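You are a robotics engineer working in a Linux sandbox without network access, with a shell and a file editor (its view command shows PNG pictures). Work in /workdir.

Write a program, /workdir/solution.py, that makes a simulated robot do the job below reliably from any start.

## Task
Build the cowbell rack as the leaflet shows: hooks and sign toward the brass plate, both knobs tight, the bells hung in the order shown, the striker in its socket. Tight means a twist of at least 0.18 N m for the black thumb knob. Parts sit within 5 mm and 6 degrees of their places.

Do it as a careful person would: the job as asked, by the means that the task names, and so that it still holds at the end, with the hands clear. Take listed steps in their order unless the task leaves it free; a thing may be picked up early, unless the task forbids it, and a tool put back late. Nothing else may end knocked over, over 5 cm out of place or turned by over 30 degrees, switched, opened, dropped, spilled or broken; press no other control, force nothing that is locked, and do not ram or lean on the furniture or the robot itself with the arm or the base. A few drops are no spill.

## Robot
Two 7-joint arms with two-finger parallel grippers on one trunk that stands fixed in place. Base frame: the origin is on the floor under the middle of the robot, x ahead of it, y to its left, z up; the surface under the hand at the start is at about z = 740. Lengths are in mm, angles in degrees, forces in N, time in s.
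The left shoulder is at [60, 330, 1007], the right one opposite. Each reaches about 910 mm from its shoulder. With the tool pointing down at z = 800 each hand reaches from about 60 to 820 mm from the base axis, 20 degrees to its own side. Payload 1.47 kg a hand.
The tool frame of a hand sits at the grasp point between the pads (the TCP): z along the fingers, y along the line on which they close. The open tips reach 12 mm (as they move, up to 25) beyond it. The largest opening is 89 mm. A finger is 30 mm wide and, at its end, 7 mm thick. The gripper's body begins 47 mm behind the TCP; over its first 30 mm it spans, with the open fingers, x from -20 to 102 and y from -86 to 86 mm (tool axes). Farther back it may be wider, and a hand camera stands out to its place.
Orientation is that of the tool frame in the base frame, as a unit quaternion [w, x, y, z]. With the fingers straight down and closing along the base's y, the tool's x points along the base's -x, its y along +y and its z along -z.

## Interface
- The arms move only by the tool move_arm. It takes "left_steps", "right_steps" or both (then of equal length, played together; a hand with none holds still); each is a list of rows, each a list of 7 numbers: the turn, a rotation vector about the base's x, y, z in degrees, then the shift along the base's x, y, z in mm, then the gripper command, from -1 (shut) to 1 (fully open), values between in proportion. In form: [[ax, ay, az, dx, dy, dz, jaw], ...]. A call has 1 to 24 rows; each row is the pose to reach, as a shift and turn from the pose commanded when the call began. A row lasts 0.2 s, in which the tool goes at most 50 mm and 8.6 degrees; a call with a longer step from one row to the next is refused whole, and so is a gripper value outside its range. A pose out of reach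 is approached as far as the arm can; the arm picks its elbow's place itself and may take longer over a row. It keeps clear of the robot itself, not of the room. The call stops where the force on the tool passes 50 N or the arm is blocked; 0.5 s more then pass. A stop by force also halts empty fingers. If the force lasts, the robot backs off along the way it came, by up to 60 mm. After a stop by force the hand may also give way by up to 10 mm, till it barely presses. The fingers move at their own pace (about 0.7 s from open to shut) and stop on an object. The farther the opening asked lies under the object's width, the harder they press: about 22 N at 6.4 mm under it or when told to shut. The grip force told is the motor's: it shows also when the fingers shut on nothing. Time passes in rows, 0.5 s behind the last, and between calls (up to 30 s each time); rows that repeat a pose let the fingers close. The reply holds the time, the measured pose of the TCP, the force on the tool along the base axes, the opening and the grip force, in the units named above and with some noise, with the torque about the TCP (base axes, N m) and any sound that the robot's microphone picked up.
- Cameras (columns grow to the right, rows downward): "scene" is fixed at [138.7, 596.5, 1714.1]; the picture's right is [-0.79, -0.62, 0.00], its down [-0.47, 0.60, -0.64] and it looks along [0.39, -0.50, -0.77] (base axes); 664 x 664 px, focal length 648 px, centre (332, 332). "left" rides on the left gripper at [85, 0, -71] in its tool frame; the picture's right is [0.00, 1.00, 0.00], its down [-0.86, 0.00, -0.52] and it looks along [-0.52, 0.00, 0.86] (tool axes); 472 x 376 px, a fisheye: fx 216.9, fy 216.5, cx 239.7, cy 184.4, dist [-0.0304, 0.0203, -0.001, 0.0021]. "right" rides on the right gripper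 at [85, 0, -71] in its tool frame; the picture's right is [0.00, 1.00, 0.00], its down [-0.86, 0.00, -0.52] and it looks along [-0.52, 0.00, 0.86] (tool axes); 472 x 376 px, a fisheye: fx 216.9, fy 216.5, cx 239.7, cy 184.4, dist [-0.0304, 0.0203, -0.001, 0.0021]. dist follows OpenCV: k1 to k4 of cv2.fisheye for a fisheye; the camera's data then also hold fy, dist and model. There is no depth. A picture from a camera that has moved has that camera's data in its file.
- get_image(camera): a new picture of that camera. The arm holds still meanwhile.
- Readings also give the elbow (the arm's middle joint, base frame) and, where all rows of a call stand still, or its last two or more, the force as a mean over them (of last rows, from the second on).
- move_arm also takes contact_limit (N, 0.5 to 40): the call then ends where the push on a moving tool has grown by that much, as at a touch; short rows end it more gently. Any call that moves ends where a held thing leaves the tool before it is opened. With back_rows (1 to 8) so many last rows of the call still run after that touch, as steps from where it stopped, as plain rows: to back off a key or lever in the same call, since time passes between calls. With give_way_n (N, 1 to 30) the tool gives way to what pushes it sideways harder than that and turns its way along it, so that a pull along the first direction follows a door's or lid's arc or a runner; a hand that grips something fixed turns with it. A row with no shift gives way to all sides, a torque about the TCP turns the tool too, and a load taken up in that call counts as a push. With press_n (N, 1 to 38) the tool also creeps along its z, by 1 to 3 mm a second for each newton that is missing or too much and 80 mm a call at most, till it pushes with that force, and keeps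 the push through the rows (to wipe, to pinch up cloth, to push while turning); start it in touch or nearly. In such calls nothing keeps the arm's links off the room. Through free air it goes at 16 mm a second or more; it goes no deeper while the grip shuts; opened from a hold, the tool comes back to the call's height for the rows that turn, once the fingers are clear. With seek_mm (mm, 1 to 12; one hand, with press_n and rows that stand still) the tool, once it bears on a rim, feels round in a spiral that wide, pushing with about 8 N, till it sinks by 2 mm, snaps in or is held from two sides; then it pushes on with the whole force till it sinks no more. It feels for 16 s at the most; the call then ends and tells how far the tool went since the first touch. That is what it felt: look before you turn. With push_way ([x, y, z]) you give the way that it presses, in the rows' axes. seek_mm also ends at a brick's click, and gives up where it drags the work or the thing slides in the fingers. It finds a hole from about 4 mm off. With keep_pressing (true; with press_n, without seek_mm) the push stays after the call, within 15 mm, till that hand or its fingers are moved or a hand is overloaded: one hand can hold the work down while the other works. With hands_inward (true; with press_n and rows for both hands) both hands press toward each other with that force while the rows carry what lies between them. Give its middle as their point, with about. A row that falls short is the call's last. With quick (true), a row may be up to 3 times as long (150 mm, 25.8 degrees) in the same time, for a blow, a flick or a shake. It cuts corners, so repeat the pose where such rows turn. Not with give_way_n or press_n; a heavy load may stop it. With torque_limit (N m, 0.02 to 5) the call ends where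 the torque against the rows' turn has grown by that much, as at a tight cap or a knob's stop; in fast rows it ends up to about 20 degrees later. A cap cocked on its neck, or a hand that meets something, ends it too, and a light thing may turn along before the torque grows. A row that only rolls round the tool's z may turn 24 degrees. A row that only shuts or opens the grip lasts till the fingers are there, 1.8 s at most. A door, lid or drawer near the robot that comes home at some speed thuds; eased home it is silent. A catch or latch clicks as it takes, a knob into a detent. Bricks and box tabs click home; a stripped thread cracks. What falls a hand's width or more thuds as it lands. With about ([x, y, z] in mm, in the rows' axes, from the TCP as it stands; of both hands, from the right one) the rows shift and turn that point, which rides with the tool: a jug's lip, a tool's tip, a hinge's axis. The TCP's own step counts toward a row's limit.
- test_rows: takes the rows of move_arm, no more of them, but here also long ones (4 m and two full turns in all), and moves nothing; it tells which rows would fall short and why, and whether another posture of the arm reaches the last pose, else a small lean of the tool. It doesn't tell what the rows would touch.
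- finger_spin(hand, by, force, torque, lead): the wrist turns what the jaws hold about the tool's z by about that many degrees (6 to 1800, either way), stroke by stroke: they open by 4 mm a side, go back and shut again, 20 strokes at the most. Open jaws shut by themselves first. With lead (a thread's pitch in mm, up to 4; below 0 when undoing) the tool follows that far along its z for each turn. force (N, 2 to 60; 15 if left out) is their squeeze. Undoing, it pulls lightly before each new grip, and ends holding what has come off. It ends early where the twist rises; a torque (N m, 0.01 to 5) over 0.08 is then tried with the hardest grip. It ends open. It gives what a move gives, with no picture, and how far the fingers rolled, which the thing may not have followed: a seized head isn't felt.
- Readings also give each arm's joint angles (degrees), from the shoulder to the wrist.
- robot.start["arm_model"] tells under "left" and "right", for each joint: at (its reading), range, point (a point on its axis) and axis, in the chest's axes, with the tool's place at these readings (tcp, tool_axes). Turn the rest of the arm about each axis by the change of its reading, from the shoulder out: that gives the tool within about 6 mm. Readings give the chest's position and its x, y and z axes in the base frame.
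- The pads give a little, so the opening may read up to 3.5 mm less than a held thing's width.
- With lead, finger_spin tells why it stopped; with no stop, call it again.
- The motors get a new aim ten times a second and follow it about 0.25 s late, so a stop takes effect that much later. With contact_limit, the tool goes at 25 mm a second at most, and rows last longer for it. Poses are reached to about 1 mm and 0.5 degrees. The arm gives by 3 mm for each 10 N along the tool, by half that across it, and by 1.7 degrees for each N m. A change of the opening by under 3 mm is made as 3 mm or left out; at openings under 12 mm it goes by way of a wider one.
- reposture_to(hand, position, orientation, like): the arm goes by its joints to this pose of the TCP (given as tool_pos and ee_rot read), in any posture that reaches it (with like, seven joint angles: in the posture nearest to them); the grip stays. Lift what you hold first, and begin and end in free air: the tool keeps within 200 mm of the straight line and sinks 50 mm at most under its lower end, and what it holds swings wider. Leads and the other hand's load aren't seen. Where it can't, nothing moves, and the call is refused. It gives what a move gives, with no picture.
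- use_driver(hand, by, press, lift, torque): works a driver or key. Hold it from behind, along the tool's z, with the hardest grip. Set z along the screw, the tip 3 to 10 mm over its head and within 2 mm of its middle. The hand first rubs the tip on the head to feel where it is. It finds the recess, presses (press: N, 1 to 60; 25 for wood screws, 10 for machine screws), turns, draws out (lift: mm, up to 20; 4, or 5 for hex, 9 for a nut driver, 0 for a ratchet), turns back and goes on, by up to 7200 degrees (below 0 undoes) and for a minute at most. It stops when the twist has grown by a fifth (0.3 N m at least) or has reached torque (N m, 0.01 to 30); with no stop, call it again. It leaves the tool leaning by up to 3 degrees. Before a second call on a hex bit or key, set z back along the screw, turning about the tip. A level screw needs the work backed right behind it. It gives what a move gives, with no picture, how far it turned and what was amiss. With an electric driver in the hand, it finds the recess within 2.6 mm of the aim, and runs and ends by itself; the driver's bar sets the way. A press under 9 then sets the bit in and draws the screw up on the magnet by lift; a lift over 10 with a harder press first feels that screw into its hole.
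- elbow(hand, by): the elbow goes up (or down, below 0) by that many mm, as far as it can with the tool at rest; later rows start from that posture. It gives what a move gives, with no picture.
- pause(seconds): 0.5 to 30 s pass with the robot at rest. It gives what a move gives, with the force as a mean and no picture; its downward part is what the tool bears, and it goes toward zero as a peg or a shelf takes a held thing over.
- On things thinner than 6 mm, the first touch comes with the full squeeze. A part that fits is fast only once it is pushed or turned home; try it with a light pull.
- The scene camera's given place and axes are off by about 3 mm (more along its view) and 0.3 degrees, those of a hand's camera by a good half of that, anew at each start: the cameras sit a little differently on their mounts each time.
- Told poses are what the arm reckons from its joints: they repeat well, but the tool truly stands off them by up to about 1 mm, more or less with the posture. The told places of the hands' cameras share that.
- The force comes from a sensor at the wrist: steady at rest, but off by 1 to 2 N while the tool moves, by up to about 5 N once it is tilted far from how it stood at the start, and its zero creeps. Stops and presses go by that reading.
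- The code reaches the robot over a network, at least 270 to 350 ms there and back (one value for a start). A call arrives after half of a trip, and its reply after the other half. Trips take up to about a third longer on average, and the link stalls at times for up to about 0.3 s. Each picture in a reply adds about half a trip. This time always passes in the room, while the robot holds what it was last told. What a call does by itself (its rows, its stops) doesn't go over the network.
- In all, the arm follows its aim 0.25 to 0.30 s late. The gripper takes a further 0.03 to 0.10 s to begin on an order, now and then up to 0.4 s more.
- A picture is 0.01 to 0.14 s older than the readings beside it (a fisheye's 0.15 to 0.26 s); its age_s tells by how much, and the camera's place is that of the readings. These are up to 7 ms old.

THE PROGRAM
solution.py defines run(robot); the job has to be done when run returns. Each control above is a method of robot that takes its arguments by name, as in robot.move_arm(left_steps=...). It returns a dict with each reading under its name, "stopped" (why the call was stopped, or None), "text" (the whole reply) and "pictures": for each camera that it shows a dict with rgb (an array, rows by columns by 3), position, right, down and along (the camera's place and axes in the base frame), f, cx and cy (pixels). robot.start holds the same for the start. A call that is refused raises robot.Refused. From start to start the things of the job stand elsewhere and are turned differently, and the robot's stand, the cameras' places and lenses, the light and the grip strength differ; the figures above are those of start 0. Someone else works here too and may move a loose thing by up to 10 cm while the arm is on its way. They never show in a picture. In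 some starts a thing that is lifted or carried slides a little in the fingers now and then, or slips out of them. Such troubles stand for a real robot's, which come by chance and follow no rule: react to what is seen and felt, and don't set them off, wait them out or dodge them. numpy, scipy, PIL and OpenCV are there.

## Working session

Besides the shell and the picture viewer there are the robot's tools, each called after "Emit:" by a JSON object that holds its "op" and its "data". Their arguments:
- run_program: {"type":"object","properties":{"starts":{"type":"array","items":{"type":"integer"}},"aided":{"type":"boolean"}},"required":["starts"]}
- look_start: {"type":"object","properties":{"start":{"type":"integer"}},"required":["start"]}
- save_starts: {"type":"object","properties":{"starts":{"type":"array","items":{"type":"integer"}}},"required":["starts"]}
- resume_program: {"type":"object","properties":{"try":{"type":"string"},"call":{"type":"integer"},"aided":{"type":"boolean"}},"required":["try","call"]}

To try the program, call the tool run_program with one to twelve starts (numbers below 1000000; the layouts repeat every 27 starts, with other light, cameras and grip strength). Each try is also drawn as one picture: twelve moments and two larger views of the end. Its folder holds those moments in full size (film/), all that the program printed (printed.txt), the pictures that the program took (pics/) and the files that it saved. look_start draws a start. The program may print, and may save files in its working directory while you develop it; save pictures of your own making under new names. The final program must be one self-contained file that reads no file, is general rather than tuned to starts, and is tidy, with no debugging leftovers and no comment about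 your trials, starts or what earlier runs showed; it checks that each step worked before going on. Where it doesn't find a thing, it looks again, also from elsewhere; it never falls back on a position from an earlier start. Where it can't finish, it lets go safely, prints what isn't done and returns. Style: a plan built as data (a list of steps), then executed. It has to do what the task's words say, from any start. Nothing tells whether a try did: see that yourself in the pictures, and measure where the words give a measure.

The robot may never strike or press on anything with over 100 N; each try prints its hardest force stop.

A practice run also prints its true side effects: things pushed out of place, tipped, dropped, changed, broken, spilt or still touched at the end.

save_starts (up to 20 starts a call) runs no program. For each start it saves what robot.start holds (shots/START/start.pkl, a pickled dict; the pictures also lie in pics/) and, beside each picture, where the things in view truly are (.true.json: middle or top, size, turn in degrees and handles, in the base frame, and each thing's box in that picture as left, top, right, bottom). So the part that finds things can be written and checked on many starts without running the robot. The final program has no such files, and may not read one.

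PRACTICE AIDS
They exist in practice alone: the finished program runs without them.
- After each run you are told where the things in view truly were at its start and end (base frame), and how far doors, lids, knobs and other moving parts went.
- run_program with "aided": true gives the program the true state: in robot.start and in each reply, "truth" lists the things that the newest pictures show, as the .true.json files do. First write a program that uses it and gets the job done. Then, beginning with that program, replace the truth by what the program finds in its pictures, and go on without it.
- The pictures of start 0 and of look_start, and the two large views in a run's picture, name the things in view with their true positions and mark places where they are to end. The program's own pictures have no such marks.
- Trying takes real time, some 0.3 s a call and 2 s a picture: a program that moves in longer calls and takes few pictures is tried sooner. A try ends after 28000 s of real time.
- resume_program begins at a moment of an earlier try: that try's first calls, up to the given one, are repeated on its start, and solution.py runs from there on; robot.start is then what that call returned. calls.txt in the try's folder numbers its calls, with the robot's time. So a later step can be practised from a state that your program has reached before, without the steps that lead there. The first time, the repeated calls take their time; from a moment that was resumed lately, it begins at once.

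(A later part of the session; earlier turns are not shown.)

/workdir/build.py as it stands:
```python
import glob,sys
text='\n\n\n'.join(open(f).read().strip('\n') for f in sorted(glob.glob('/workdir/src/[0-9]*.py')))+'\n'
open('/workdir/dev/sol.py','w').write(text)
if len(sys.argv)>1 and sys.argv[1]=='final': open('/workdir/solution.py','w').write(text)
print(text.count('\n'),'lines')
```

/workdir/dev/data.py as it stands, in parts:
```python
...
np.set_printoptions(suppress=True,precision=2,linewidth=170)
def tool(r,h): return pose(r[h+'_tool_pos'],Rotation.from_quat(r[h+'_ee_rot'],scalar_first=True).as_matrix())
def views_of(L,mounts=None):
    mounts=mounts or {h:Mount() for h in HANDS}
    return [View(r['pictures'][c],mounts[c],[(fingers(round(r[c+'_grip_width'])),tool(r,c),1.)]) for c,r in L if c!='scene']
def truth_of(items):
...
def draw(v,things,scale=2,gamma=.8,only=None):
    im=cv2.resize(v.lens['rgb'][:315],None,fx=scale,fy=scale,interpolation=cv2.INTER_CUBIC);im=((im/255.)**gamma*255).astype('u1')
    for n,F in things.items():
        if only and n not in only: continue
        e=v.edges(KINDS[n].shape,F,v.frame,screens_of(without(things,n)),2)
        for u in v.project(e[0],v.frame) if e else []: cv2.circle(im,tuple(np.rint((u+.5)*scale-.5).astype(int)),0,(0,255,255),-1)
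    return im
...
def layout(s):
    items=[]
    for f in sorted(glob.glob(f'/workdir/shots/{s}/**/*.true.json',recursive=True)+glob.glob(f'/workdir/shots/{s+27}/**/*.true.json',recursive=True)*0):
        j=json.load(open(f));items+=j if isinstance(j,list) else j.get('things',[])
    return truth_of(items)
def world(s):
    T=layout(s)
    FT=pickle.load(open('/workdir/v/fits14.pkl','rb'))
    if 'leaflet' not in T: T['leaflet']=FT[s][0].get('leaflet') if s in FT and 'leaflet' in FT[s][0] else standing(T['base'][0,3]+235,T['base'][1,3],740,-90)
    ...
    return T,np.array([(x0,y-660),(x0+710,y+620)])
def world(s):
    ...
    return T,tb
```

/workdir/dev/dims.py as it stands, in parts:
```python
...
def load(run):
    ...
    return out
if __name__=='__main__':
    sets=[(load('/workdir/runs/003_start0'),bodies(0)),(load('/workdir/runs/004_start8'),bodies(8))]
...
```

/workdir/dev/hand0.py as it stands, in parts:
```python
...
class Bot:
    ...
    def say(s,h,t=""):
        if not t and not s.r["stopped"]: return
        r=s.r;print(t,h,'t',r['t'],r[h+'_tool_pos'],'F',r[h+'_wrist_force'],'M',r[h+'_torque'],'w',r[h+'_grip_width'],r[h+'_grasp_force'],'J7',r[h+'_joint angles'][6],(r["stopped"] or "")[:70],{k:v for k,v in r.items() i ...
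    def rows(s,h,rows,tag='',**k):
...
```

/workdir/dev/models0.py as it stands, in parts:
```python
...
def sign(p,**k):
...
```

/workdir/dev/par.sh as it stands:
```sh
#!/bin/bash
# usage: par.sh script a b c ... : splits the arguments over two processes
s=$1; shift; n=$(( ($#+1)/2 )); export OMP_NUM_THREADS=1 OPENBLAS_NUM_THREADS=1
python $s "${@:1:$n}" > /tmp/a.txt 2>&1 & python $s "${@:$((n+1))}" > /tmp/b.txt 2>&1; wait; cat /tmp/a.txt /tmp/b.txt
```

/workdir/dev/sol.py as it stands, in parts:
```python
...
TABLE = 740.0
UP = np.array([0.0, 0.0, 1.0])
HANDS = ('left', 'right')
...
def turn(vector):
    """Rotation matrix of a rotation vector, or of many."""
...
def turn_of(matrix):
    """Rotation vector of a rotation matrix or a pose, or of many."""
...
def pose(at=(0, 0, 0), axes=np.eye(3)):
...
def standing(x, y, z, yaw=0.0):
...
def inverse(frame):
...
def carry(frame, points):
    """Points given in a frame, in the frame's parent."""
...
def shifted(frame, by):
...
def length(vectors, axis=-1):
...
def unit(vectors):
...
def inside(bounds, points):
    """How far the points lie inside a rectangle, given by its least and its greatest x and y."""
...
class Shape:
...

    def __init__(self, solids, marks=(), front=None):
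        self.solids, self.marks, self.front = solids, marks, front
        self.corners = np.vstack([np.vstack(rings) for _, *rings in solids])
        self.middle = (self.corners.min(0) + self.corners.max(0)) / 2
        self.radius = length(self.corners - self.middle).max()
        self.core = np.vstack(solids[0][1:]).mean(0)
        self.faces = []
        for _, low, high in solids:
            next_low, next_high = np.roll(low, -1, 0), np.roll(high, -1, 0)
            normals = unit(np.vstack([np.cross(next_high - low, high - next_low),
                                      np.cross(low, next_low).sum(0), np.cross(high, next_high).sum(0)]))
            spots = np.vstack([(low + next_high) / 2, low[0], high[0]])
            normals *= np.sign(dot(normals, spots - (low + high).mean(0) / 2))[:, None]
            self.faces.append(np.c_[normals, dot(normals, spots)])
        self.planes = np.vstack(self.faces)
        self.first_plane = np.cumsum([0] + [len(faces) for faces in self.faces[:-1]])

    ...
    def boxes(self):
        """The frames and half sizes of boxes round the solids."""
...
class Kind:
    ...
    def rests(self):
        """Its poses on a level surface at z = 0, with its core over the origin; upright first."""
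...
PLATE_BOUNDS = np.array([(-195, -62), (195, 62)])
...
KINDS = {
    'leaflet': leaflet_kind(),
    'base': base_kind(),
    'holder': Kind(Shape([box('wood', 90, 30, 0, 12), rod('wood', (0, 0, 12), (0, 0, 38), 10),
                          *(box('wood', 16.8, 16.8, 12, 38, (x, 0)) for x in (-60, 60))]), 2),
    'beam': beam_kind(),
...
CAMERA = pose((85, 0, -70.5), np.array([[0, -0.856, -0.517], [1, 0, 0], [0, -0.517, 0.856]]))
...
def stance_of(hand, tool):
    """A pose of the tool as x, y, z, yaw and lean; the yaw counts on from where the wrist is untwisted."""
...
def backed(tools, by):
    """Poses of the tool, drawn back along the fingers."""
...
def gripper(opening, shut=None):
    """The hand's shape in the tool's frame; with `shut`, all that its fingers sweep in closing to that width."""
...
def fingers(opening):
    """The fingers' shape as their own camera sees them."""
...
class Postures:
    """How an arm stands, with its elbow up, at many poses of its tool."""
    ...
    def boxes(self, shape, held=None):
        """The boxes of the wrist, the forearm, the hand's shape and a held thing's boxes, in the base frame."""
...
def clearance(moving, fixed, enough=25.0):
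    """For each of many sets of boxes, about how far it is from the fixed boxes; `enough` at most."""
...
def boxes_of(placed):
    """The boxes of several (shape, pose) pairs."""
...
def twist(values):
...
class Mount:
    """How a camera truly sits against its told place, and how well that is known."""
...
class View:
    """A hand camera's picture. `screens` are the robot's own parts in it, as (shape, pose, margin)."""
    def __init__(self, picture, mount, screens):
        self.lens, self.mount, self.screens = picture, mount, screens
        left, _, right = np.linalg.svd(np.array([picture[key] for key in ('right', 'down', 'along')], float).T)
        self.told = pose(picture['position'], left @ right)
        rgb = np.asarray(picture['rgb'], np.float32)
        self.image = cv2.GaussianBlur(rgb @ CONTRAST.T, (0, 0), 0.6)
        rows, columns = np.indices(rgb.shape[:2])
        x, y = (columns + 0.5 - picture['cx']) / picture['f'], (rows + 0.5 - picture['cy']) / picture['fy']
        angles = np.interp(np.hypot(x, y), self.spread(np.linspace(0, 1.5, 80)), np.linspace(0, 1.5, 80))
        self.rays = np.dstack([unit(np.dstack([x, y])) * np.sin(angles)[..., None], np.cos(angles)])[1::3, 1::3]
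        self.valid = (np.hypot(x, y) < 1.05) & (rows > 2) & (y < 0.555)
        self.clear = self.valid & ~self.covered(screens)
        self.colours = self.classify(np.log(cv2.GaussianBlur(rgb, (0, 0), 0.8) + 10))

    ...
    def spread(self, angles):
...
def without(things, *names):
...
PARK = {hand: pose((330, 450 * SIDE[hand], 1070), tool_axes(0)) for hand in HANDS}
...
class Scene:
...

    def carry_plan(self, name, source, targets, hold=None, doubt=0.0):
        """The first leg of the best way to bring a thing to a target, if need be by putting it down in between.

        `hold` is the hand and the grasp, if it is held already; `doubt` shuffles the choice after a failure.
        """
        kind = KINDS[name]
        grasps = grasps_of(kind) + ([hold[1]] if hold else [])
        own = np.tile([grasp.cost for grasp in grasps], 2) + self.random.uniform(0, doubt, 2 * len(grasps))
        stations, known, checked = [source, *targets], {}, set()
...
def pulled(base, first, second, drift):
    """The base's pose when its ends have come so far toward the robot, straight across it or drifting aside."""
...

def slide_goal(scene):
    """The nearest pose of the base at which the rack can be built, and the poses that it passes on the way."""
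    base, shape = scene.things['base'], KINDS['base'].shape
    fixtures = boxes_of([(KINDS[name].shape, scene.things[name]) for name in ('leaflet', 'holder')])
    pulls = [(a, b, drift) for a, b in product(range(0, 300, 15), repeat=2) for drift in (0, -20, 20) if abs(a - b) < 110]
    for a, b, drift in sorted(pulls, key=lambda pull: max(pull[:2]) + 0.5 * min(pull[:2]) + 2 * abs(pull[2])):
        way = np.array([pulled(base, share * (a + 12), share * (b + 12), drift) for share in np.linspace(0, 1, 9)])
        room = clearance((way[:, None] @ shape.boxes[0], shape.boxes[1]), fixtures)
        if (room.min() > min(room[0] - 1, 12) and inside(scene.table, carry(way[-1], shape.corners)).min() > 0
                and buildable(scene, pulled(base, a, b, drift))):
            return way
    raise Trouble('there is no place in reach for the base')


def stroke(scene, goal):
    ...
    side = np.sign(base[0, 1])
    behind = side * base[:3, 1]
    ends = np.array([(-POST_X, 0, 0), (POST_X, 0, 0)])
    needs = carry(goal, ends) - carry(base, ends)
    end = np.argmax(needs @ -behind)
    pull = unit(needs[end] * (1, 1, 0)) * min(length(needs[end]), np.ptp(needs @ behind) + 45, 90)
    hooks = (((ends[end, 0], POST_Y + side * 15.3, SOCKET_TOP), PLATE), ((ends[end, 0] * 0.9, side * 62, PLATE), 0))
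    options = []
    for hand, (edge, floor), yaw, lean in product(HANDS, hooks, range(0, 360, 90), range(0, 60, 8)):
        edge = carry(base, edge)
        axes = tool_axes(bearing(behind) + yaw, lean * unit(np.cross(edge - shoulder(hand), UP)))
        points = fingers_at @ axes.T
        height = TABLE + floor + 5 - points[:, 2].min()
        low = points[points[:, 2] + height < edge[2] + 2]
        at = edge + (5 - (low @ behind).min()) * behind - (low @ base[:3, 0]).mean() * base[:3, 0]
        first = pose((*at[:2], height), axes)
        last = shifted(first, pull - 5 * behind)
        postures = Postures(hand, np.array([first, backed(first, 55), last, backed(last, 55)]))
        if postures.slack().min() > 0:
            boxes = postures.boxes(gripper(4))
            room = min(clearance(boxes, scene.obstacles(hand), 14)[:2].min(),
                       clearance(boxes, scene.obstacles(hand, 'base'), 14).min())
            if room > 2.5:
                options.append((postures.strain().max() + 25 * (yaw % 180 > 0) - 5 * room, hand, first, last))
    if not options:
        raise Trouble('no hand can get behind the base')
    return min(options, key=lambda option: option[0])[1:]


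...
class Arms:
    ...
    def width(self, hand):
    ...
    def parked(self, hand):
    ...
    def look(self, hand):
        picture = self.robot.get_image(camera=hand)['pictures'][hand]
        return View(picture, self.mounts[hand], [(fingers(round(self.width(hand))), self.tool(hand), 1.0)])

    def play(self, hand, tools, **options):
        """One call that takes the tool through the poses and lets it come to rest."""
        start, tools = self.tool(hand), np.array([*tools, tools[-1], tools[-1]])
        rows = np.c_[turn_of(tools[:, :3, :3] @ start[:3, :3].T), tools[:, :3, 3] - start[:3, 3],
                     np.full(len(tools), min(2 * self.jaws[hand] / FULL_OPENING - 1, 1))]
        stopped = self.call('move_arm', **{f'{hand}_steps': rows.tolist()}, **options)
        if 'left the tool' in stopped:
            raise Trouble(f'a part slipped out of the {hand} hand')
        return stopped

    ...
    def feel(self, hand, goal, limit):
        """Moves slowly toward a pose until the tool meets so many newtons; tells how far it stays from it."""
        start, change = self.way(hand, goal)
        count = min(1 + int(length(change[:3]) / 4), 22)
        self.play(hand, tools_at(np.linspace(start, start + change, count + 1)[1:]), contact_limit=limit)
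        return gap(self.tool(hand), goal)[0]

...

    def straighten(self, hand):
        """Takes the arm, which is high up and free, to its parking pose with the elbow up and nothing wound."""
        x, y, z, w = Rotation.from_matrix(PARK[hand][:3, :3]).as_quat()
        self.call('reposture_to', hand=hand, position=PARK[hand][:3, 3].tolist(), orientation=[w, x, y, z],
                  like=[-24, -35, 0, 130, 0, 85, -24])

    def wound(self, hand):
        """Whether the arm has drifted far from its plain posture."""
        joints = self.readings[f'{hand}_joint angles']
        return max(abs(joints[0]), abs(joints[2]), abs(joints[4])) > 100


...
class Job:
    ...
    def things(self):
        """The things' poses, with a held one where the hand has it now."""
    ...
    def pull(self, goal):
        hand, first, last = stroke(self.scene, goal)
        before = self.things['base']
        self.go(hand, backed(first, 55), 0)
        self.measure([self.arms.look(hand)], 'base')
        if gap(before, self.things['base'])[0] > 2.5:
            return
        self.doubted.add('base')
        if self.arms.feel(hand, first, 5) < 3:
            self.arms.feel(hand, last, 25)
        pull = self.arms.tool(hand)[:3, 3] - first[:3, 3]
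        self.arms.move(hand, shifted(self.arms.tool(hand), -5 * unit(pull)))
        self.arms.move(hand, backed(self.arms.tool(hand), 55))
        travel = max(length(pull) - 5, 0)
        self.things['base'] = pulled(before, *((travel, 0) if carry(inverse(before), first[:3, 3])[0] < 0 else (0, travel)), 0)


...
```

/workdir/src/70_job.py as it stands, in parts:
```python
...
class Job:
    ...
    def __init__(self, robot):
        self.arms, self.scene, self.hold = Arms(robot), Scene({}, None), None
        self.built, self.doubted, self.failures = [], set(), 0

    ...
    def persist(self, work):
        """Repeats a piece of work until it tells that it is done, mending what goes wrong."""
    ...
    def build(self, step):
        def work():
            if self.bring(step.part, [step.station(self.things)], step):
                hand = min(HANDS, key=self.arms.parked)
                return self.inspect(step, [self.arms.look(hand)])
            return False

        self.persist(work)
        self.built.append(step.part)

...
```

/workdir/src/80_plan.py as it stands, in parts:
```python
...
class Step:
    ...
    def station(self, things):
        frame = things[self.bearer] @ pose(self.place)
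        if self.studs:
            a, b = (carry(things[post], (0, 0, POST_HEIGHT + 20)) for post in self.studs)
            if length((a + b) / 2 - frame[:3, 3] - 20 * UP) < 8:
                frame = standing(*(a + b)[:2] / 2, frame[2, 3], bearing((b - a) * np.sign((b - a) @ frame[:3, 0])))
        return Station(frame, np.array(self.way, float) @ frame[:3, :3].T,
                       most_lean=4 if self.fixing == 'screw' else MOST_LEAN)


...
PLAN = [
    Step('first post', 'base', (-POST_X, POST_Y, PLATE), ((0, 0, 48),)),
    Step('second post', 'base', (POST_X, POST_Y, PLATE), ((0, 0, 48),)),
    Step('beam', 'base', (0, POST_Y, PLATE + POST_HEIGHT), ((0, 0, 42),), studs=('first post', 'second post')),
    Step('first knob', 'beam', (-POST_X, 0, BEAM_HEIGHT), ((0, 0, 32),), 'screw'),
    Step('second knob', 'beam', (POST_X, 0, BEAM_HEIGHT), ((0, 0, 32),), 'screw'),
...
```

```bash
cd /workdir && python - <<'E'
s=open('/workdir/src/55_sliding.py').read()
s=s.replace("for hand, (edge, floor), yaw, lean in product(HANDS, hooks, range(0, 360, 90), range(0, 60, 8)):","for hand, (edge, floor), yaw, lean, share in product(HANDS, hooks, range(0, 360, 90), range(0, 56, 5), (1, 0.5)):")
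s=s.replace("last = shifted(first, pull - 5 * behind)","last = shifted(first, share * pull - 5 * behind)")
s=s.replace("np.array([first, backed(first, 55), last, backed(last, 55)])","np.array([first, shifted(first, 45 * UP), last, shifted(last, 45 * UP)])")
s=s.replace("25 * (yaw % 180 > 0) - 5 * room,","25 * (yaw % 180 > 0) - 5 * room - 80 * share,")
open('/workdir/src/55_sliding.py','w').write(s)
s=open('/workdir/src/70_job.py').read()
s=s.replace("backed(first, 55), 0)","shifted(first, 45 * UP), 0)").replace("backed(self.arms.tool(hand), 55))","shifted(self.arms.tool(hand), 45 * UP))")
open('/workdir/src/70_job.py','w').write(s)
E
python build.py; dev/par.sh dev/t_slide.py 1 4 9 10 21 3 11 17
cat > dev/wrap.py <<'E'
"""Development harness: logs what the program does to log.txt, and saves views."""
import sol,time,pickle,traceback,numpy as np,cv2,functools
from sol import *
from data import truth_of,draw
np.set_printoptions(suppress=True,precision=1,linewidth=200)
LOG=None;T0=time.time();JOB=[None];N=[0,0];TRUTH={};REC=[]
def log(*a):
    global LOG
    if LOG is None: LOG=open('log.txt','w')
    print(f'[{N[0]} {time.time()-T0:.0f}s]',*a,file=LOG,flush=True)
def P(F): return f'{F[:3,3]} {turn_of(F)}'
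class Spy:
    def __init__(s,r): s.r=r;s.start=r.start;s.Refused=r.Refused
    def __getattr__(s,k):
        def f(**a):
            out=getattr(s.r,k)(**a);N[0]+=1
            if k=='get_image': s.truth=out.get('truth');REC.append(dict(call=N[0],hand=a['camera'],pic=out['pictures'][a['camera']],truth=s.truth));return out
            h=a.get('hand') or ('left' if 'left_steps' in a else 'right');o={k:v for k,v in a.items() if 'steps' not in k and k not in('hand','position','orientation','like')}
            if o or out['stopped'] or out.get('heard') or k!='move_arm':
                log('   ',k,h,o,np.array(out[h+'_tool_pos']),'F',out[h+'_wrist_force'],'w',out[h+'_grip_width'],(out['stopped'] or '')[:150],out.get('heard') or '',{k:v for k,v in out.items() if not k.startswith(('left','right','chest')) and k not in('t','text','stopped','pictures','truth','heard')} or '')
            return out
        return f
def patch(obj,name,after=None,before=None):
    f=getattr(obj,name)
    @functools.wraps(f)
    def g(*a,**k):
        if before: before(*a,**k)
        r=f(*a,**k)
        if after: after(r,*a,**k)
        return r
    setattr(obj,name,g)
def tr(name,F):
    t=getattr(JOB[0].arms.robot,'truth',None)
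    if not t: return ''
    key=name.split()[0] if 'bell' in name else name.split()[-1]
    c=[x for x in t if key in x['name'].split()]
    if not c: return ''
    m=carry(F,KINDS[name].shape.middle);x=min(c,key=lambda x:length(m-x['centre']))
    return f"| truth d{np.array(x['centre'])-m} yaw {x['yaw']} tilt {x['tilt']}"
def looked(v,arms,hand):
    j=JOB[0];REC[-1].update(tool=arms.tool(hand),width=arms.width(hand),mount=v.mount.error.copy(),things=dict(j.things),hold=j.hold and (j.hold.name,j.hold.grasp.frame),table=j.scene.table)
def tracked(r,views,guess,things,table):
    d=r[0]@inverse(guess.frame);log('  track',guess.name,len(views),f'{r[1]:.2f}',P(r[0]),'moved',carry(r[0],guess.shape.middle)-carry(guess.frame,guess.shape.middle),turn_of(d),tr(guess.name,r[0]))
    if N[0]>30: cv2.imwrite(f'o{N[0]:03d}_{guess.name.replace(" ","_")}.jpg',np.hstack([draw(v,{**things,guess.name:r[0]},1.5,only=[guess.name]) for v in views[-2:]])[...,::-1])
patch(sol.Arms,'look',looked);patch(sol,'track',tracked)
patch(sol,'search',lambda r,v,n,*a:log('  search',n,len(v),f'{r[1]:.2f}',P(r[0]),tr(n,r[0])))
patch(sol.Job,'__init__',lambda r,j,rb:JOB.__setitem__(0,j))
patch(sol.Scene,'carry_plan',lambda l,s,n,src,tg,hold=None,doubt=0:log(' plan',n,'held' if hold else '',l.hand,'pinch',l.grasp.pinch.centre,'from',stance_of(l.hand,l.start@l.grasp.frame),'to',stance_of(l.hand,l.end@l.grasp.frame),'' if l.target in tg else 'RELAY'))
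patch(sol,'stroke',lambda r,*a:log(' stroke',r[0],stance_of(r[0],r[1]),(r[2]-r[1])[:2,3]))
patch(sol,'slide_goal',lambda r,*a:log('slide',P(r[0]),'->',P(r[-1])))
patch(sol.Job,'build',before=lambda j,s:log('STEP',s.part))
patch(sol.Job,'find',before=lambda j,n:log(' FIND',n))
patch(sol.Arms,'straighten',before=lambda a,h:log(' straighten',h,a.readings[h+'_joint angles']))
patch(sol.Job,'misfit',lambda r,j,s:log(' misfit',s.part,f'{r:.2f}',P(inverse(j.things[s.bearer])@j.things[s.part])))
patch(sol.Trouble,'__init__',lambda r,e,*a:log('TROUBLE',*a,[ (np.array(JOB[0].arms.readings[h+'_tool_pos']),JOB[0].arms.readings[h+'_joint angles'],JOB[0].arms.width(h)) for h in HANDS if not JOB[0].arms.parked(h)]))
def run(robot,fn=None):
    try: (fn or sol.run)(Spy(robot))
    except Exception: log(traceback.format_exc());print('CRASH')
    log('END',JOB[0].built,'t',JOB[0].arms.readings['t'])
    pickle.dump(REC,open('rec.pkl','wb'))
E
cat > solution.py <<'E'
import sys; sys.path.insert(0,'/workdir/dev')
from wrap import run
E
```

```text
1625 lines
1 no hand can get behind the base 2.8
4 [ 729. -169.] -96 -> [ 650. -161.] -79 ['red bell', 'second knob'] right [803. -11. 796.  84.  10. -23.] [-95.   5.] 1.4
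9 [717.  77.] -70 -> [656.  55.] -87 [] right [829. -61. 794.  20.  10. -28.] [-48. -14.] 1.2
10 [774. -77.] -92 -> [665. -73.] -84 ['first knob', 'second knob'] left [838.  91. 796.  -2.  -9. -29.] [-50.   1.] 1.5
21 [ 699. -150.] 69 -> [ 611. -116.] 82 ['beam'] right [824. -42. 776. -21.  11. -28.] [-90.  31.] 16.2
3 [671. -38.] 102 -> [637. -45.] 110 [] left [649. 129. 790.  12.   0.  -0.] [-60. -14.] 4.4
11 [678. -92.] 74 -> [623. -76.] 84 [] left [ 736.   66.  791. -106.   -2.   -5.] [-89.  23.] 9.0
17 [ 707. -245.] -100 -> [ 651. -235.] -85 ['white bell'] right [793. -93. 796. -10.   8. -24.] [-94.  11.] 1.3
```

Emit:
{"op": "run_program", "data": {"starts": [6], "aided": true}}

```text
start 6: the program ran to its end; ended at 80 s after 28 calls; force stops 0; side effects: none; picture: runs/015_start6/film.png
truly, at the start (base frame, mm): slate rack base middle [587.0, 128.0, 765.0], turned -88.0 degrees; oak post middle [489.0, 383.0, 840.0], turned -86.0 degrees; oak post middle [609.0, 392.0, 840.0], turned -86.0 degrees; hook beam middle [398.0, 55.0, 753.0], turned -87.0 degrees; supper sign middle [585.0, 496.0, 765.0], turned -40.0 degrees; red cowbell middle [533.0, -205.0, 782.0], turned -32.0 degrees; yellow cowbell middle [392.0, -189.0, 778.0], turned -137.0 degrees; green cowbell middle [434.0, -343.0, 776.0], turned -50.0 degrees; white cowbell middle [681.0, -175.0, 773.0], turned 97.0 degrees; bell striker middle [549.0, 388.0, 805.0], turned -86.0 degrees; black thumb knob middle [708.0, 124.0, 751.0], turned 129.0 degrees; black thumb knob middle [413.0, 419.0, 751.0], turned 22.0 degrees; wooden parts holder middle [549.0, 388.0, 760.0], turned 4.0 degrees; bell rack leaflet middle [862.0, 10.0, 873.0], turned -86.0 degrees
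truly, at the end (base frame, mm): slate rack base middle [587.0, 128.0, 765.0], turned -88.0 degrees; oak post middle [489.0, 383.0, 840.0], turned -86.0 degrees; oak post middle [609.0, 392.0, 840.0], turned -86.0 degrees; hook beam middle [398.0, 55.0, 753.0], turned -87.0 degrees; supper sign middle [585.0, 496.0, 765.0], turned -40.0 degrees; red cowbell middle [533.0, -205.0, 782.0], turned -32.0 degrees; yellow cowbell middle [392.0, -189.0, 778.0], turned -137.0 degrees; green cowbell middle [434.0, -343.0, 776.0], turned -50.0 degrees; white cowbell middle [681.0, -175.0, 773.0], turned 97.0 degrees; bell striker middle [549.0, 388.0, 805.0], turned -86.0 degrees; black thumb knob middle [708.0, 124.0, 751.0], turned 129.0 degrees; black thumb knob middle [413.0, 419.0, 751.0], turned 22.0 degrees; wooden parts holder middle [549.0, 388.0, 760.0], turned 4.0 degrees
CRASH
```

```bash
cd /workdir && cut -c1-260 runs/015_start6/log.txt
```

```text
[1 5s]  straighten left [-88.1, -20.7, 68.6, 106.3, 19.5, 82.1, 156.4]
[2 17s]     reposture_to left {} [ 330.2  450.1 1069.2] F [0.4, -0.2, -0.6] w 88.8   
[3 24s]  straighten right [27.1, 0.4, 7.1, 102.7, -0.1, 76.9, -145.8]
[4 33s]     reposture_to right {} [ 330.1 -450.  1070.2] F [0.4, -0.2, -0.2] w 88.8   
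[28 245s]   search leaflet 8 0.81 [860.7   9.6 739.8] [  0.    0.1 -86.4] | truth d[1.2 0.6 0.6] yaw -86.0 tilt 0
[28 246s]   search base 8 0.72 [586.4 128.  739.8] [ -0.1   0.  -88.5] | truth d[ 0.6 -0.   0.2] yaw -88.0 tilt 0
[28 247s]   search holder 8 0.58 [548.4 388.5 739.8] [-0.   0.   4.5] | truth d[ 0.6 -0.5  1.2] yaw 4.0 tilt 0
[28 247s] Traceback (most recent call last):
  File "/workdir/dev/wrap.py", line 57, in run
    try: (fn or sol.run)(Spy(robot))
         ~~~~~~~~~~~~~~~^^^^^^^^^^^^
  File "/workdir/dev/sol.py", line 1617, in run
    job.survey()
    ~~~~~~~~~~^^
  File "/workdir/dev/sol.py", line 1302, in survey
    self.things[name], score = self.spot(views, name)
                               ~~~~~~~~~^^^^^^^^^^^^^
  File "/workdir/dev/sol.py", line 1315, in spot
    for station in self.berths(name):
                   ~~~~~~~~~~~^^^^^^
  File "/workdir/dev/sol.py", line 1324, in berths
    berths = [step.station(self.things) for step in PLAN if step.part == name and step.bearer in self.things
              ~~~~~~~~~~~~^^^^^^^^^^^^^
  File "/workdir/dev/sol.py", line 1587, in station
    a, b = (carry(things[post], (0, 0, POST_HEIGHT + 20)) for post in self.studs)
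    ^^^^
  File "/workdir/dev/sol.py", line 1587, in <genexpr>
    a, b = (carry(things[post], (0, 0, POST_HEIGHT + 20)) for post in self.studs)
                  ~~~~~~^^^^^^
KeyError: 'first post'

[28 247s] END [] t 79.9
```

```bash
cd /workdir && python - <<'E'
s=open('/workdir/src/80_plan.py').read()
s=s.replace("        if self.studs:\n","        if self.studs and set(self.studs) <= set(things):\n")
open('/workdir/src/80_plan.py','w').write(s)
s=open('/workdir/src/70_job.py').read()
s=s.replace('''        berths = [step.station(self.things) for step in PLAN if step.part == name and step.bearer in self.things
                  and step.bearer in ('base', *self.built)]
''','''        berths = [step.station(self.things) for step in PLAN if step.part == name and name in self.begun]
''').replace("self.built, self.doubted, self.failures = [], set(), 0","self.begun, self.built, self.doubted, self.failures = set(), [], set(), 0")
s=s.replace("        self.persist(work)\n        self.built","        self.begun.add(step.part)\n        self.persist(work)\n        self.built")
open('/workdir/src/70_job.py','w').write(s)
E
python build.py; cat > dev/mock.py <<'E'
"""Kinematic stand-in for the robot: python mock.py layout[:drop-name:rest] ..."""
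import os,sys,time
from data import *
import wrap as W, sol
TONE=dict(table=(0,0,0),slate=(.15,.21,-.13),black=(.1,.1,-1.),white=(.13,.11,.5),wood=(.45,-.36,-.15),yellow=(.45,-1.4,-.25),red=(1.6,-.15,-.9),green=(-1.1,-.45,-.8),paper=(.15,.1,.5));TONE[None]=(.15,.15,.2)
def rgb(c):
    a,b,l=np.array(TONE[c])+(-.17,-.12,4.8);g=l-(a+b)/3;return np.exp([g+a,g,g+b])-10
L0=pickle.load(open('/workdir/runs/014_start0/log.pkl','rb'))[0][1]['pictures']['right']
V0=View(L0,Mount(),[]);rows,cols=np.indices((376,472));x=(cols+.5-L0['cx'])/L0['f'];y=(rows+.5-L0['cy'])/L0['fy']
an=np.interp(np.hypot(x,y),V0.spread(np.linspace(0,1.5,80)),np.linspace(0,1.5,80));RAYS=np.dstack([unit(np.dstack([x,y]))*np.sin(an)[...,None],np.cos(an)]).reshape(-1,3).astype('f4')
def render(cam,placed,tb):
    d=RAYS@cam[:3,:3].T.astype('f4');e=cam[:3,3];t=(e[2]-TABLE)/np.maximum(-d[:,2],1e-3);im=np.where((inside(tb,e+d*t[:,None])>0)[:,None],rgb('table'),(60,80,130))
    for sh,F in placed:
        B=inverse(F);eye=carry(B,e)
        for (c,lo,hi),pl in zip(sh.solids,sh.faces):
            p=np.vstack([lo,hi]);m=p.mean(0);r=length(p-m).max();v=carry(F,m)-e;D=length(v)
            i=np.flatnonzero(d@(v/D).astype('f4')>(np.sqrt(1-(r/D)**2) if D>r else -1))
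            rate=d[i]@F[:3,:3]@pl[:,:3].T;cr=(pl[:,3]-pl[:,:3]@eye)/np.where(rate==0,1e-9,rate);en=np.where(rate<0,cr,-1e9);k=en.argmax(1);en=en.max(1)
            ok=(en>0)&(en<np.where(rate>=0,cr,1e9).min(1))&(en<t[i]);i=i[ok];t[i]=en[ok];n=pl[k[ok],:3]
            col=np.where(((n[:,1]<-.9)&bool(sh.front))[:,None],rgb(sh.front or c),rgb(c));im[i]=col*(.9+.28*(n@F[:3,:3].T@unit((.5,.35,.8))))[:,None]
    im=cv2.GaussianBlur(im.reshape(376,472,3),(0,0),.7)+np.random.normal(size=(376,472,1))*1.5
    return im.clip(0,255).astype('u1')
class Mock:
    class Refused(Exception): pass
    def __init__(s,n,drop=None,rest=0):
        s.T,s.tb=world(n);s.tool={h:PARK[h].copy() for h in HANDS};s.w={h:88.9 for h in HANDS};s.held=None;s.t=0;s.drop=drop;s.rest=int(rest);s.rng=np.random.default_rng(n)
        if n==1: s.T['leaflet']=standing(1075,0,740,-90)
        s.mount={h:twist(s.rng.normal(size=6)*[1.5,1.5,1.5,.2,.2,.2]) for h in HANDS};s.start=s.reply()
    def reply(s,stopped=None):
        r=dict(stopped=stopped,t=round(s.t))
        for h in HANDS: r.update({h+'_tool_pos':s.tool[h][:3,3].tolist(),h+'_ee_rot':Rotation.from_matrix(s.tool[h][:3,:3]).as_quat(scalar_first=True).tolist(),h+'_grip_width':s.w[h],h+'_joint angles':[0]*7,h+'_wrist_force':[0,0,0]})
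        return r
    def get_image(s,camera):
        c=s.tool[camera]@CAMERA;u,_,v=np.linalg.svd(c[:3,:3]);c[:3,:3]=u@v
        im=render(c@s.mount[camera],[(KINDS[n].shape,f) for n,f in s.T.items()]+[(fingers(round(s.w[camera])),s.tool[camera])],s.tb)
        return dict(pictures={camera:dict(L0,rgb=im,position=c[:3,3],right=c[:3,0],down=c[:3,1],along=c[:3,2])},truth=[dict(name=n,centre=carry(f,KINDS[n].shape.middle),yaw=round(turn_of(f)[2]),tilt=0) for n,f in s.T.items()])
    def reposture_to(s,hand,**k): s.tool[hand]=PARK[hand].copy();return s.reply()
    def finger_spin(s,hand,**k):
        n=s.held[0];s.held=None;s.w[hand]=42;dz=928-s.T[n][2,3];s.T[n][2,3]+=dz;s.tool[hand][2,3]+=dz;s.t+=150
        return s.reply('the twist at the wrist rose to the torque asked for')
    def floor(s,n):
        F=s.T[n];low=carry(F,KINDS[n].shape.corners)[:,2].min();p=carry(inverse(s.T['base']),carry(F,KINDS[n].shape.core))
        if 'bell' in n and low>800: return 1
        if low>880 and n in('beam','sign','first knob','second knob'): return low-{'beam':910,'sign':928}.get(n,934)
        return low-(759.6 if inside(PLATE_BOUNDS,p)>0 else 740)
    def move_arm(s,left_steps=None,right_steps=None,**o):
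        h='left' if left_steps else 'right';R=np.array(left_steps or right_steps);assert len(R)<=24,len(R);s.t+=.2*len(R)+.8
        Q=turn(np.vstack([[0,0,0],R[:,:3]]));assert length(np.diff(np.vstack([[0,0,0],R[:,3:6]]),axis=0)).max()<=50 and length(turn_of(Q[1:]@Q[:-1].transpose(0,2,1))).max()<=8.6,'long row'
        T0=s.tool[h].copy();want=(R[-1,6]+1)*44.45;stop=None
        for r in R:
            old=s.tool[h];s.tool[h]=pose(T0[:3,3]+r[3:6],turn(r[:3])@T0[:3,:3]);P=Postures(h,s.tool[h][None])
            if P.span[0]>648 or abs(P.roll[0])>170: W.log('MOCK out of reach',P.span,P.roll)
            if s.held and s.held[1]==h:
                n=s.held[0];s.T[n]=s.tool[h]@s.held[2];f=s.floor(n)
                if f<0 and o.get('contact_limit'): s.tool[h][2,3]-=f;s.T[n][2,3]-=f;stop='the force on the tool changed';break
                if n==s.drop and s.T[n][2,3]>830:
                    s.drop=None;s.held=None;s.w[h]=0;k=KINDS[n]
                    for _ in range(200):
                        F=standing(*(s.T[n][:2,3]+s.rng.normal(size=2)*70),740,s.rng.uniform(0,360))@k.rests[s.rest]
                        if inside(s.tb,F[:3,3])>60 and clearance(((F@k.shape.boxes[0])[None],k.shape.boxes[1]),boxes_of([(KINDS[m].shape,f) for m,f in without(s.T,n).items()]))[0]>3: break
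                    s.T[n]=F;return s.reply('the held thing left the tool')
            if s.w[h]<3 and o.get('contact_limit')==25:
                B=s.T['base'];d=(s.tool[h]-old)[:3,3]@B[:3,1]*-np.sign(B[0,1])*.9;s.T['base']=pulled(B,*((d,0) if carry(inverse(B),old[:3,3])[0]<0 else (0,d)),0)
            else:
                c=clearance(P.boxes(gripper(max(4,round(s.w[h])))),boxes_of([(KINDS[m].shape,f) for m,f in without(s.T,s.held and s.held[0]).items()]))[0]
                if c<0: W.log('MOCK collision',round(c,1),s.tool[h][:3,3])
        if s.held and s.held[1]==h:
            if want>s.w[h]: s.held=None;s.w[h]=want
        elif want<1 and s.w[h]>3:
            s.w[h]=0
            for n,F in s.T.items():
                for p in KINDS[n].pinches:
                    c=carry(inverse(s.tool[h])@F,p.centre)
                    if abs(c[0])<14 and abs(c[1])<9 and -5<c[2]<25 and not s.held:
                        s.T[n]=shifted(F,-c[1]*s.tool[h][:3,1]);s.held=(n,h,inverse(s.tool[h])@s.T[n]);s.w[h]=p.width-1
        else: s.w[h]=want
        return s.reply(stop)
if __name__=='__main__':
    for a in sys.argv[1:]:
        d=f'/workdir/mock/{a.replace(" ","_")}';os.system(f'rm -rf {d};mkdir -p {d}');os.chdir(d);W.LOG=None;W.N[0]=0;W.REC.clear();t0=W.T0=time.time()
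        p=a.replace('_',' ').split(':');m=Mock(int(p[0]),*p[1:]);W.run(m);t=open('log.txt').read();os.remove('rec.pkl')
        print(a,len(W.JOB[0].built),'calls',W.N[0],'sim',round(m.t),'cpu',round(time.time()-t0),{k:t.count(k) for k in('TROUBLE','RELAY','FIND','stroke','MOCK') if k in t},flush=True)
E
export OMP_NUM_THREADS=1; python dev/mock.py 6; tail -n 60 mock/6/log.txt | cut -c1-220
```

```text
1625 lines
Not done: first post, second post, beam, first knob, second knob, sign, red bell, yellow bell, green bell, white bell, striker - the holder is not to be found
6 0 calls 84 sim 205 cpu 33 {'TROUBLE': 1, 'FIND': 2}
[1 0s]  straighten left [0, 0, 0, 0, 0, 0, 0]
[2 0s]     reposture_to left {} [ 330.  450. 1070.] F [0, 0, 0] w 88.9   
[3 0s]  straighten right [0, 0, 0, 0, 0, 0, 0]
[4 0s]     reposture_to right {} [ 330. -450. 1070.] F [0, 0, 0] w 88.9   
[28 3s]   search leaflet 8 0.68 [862.8  10.9 737.4] [  0.    0.  -86.4] | truth d[-2.  -1.3  2.5] yaw -86 tilt 0
[28 4s]   search base 8 0.52 [588.3 130.1 737.8] [  0.1  -0.  -87.9] | truth d[-1.2 -2.1  2.2] yaw -88 tilt 0
[28 5s]   search holder 8 0.59 [550.3 390.8 738.7] [0.  0.  4.1] | truth d[-1.3 -2.8  1.3] yaw 4 tilt 0
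[28 8s]   search beam 8 0.55 [419.9  55.6 765.4] [124.  130.5  -0. ] | truth d[-0.4  0.5  1.6] yaw -87 tilt 0
[28 9s]   track first post 8 0.58 [489.2 382.5 750.5] [-0.2 -0.1  3.8] moved [-1.4 -3.7 -0.2] [-0.2 -0.1 -0.3] | truth d[-0.   0.2  1.5] yaw -86 tilt 0
[28 10s]   search first post 8 0.49 [488.  381.5 740. ] [   0.     0.  -169.8] | truth d[ 1.   1.5 12. ] yaw -86 tilt 0
[28 10s]   track second post 8 0.70 [610.4 391.5 748.7] [-0.1 -0.4  3.2] moved [-0.4 -3.5 -2. ] [-0.1 -0.5 -0.9] | truth d[-0.8  0.4  3.3] yaw -86 tilt 0
[28 11s]   track striker 8 0.74 [549.5 387.1 750.1] [-0.6 -0.4  4.2] moved [-1.2 -3.2 -0.6] [-0.6 -0.5  0. ] | truth d[-0.1  0.4  1.9] yaw -86 tilt 0
[28 15s]   search sign 8 0.64 [531.  356.1 745.1] [   4.8 -125.  -125. ] | truth d[ 55.9 114.9  19.9] yaw -40 tilt 0
[28 16s]   search red bell 8 0.74 [ 533.1 -204.7  738.5] [ -0.   -0.  -32.2] | truth d[-0.1 -0.3  1.5] yaw -32 tilt 0
[28 16s]   search yellow bell 8 0.74 [ 392.3 -188.7  739.3] [ 0.  0. 43.] | truth d[-0.3 -0.3  0.7] yaw -137 tilt 0
[28 17s]   search green bell 8 0.71 [ 434.5 -343.1  739.3] [  0.    0.  129.5] | truth d[-0.5  0.1  0.7] yaw -50 tilt 0
[28 18s]   search white bell 8 0.72 [ 681.1 -174.6  739. ] [-0.  -0.  96.2] | truth d[-0.1 -0.4  1. ] yaw 97 tilt 0
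[28 19s]   search first knob 8 0.50 [604.6 302.2 762.2] [ 144.6 -107.2   -0. ] | truth d[ 103.4 -178.2   -0.2] yaw 129 tilt 0
[28 21s]   search second knob 8 0.50 [604.6 302.2 762.2] [ 144.6 -107.2   -0. ] | truth d[ 103.4 -178.2   -0.2] yaw 129 tilt 0
[28 22s]  FIND base
[33 23s]   search base 2 0.67 [587.  128.3 739.1] [  0.  -0. -88.] | truth d[-0.  -0.3  0.9] yaw -88 tilt 0
[33 23s]  FIND holder
[40 24s]   search holder 2 0.35 [405.8 156.2 740.2] [  0.   0. -87.] | truth d[143.2 231.8  -0.2] yaw 4 tilt 0
[48 25s]   search holder 4 0.25 [416.1 -68.  739.6] [-0.   0.  90.6] | truth d[132.9 456.    0.4] yaw 4 tilt 0
[72 30s]   search holder 14 0.23 [421.7  62.4 740.5] [ -0.1   0.  102. ] | truth d[127.3 325.6  -0.5] yaw 4 tilt 0
[80 33s]   search holder 16 0.22 [421.5  81.3 737.2] [-0.  -0.  93.3] | truth d[127.5 306.7   2.8] yaw 4 tilt 0
[80 33s] TROUBLE the holder is not to be found [(array([346.2,  74.2, 814.6]), [0, 0, 0, 0, 0, 0, 0], np.float64(88.9))]
[84 33s] END [] t 205
```

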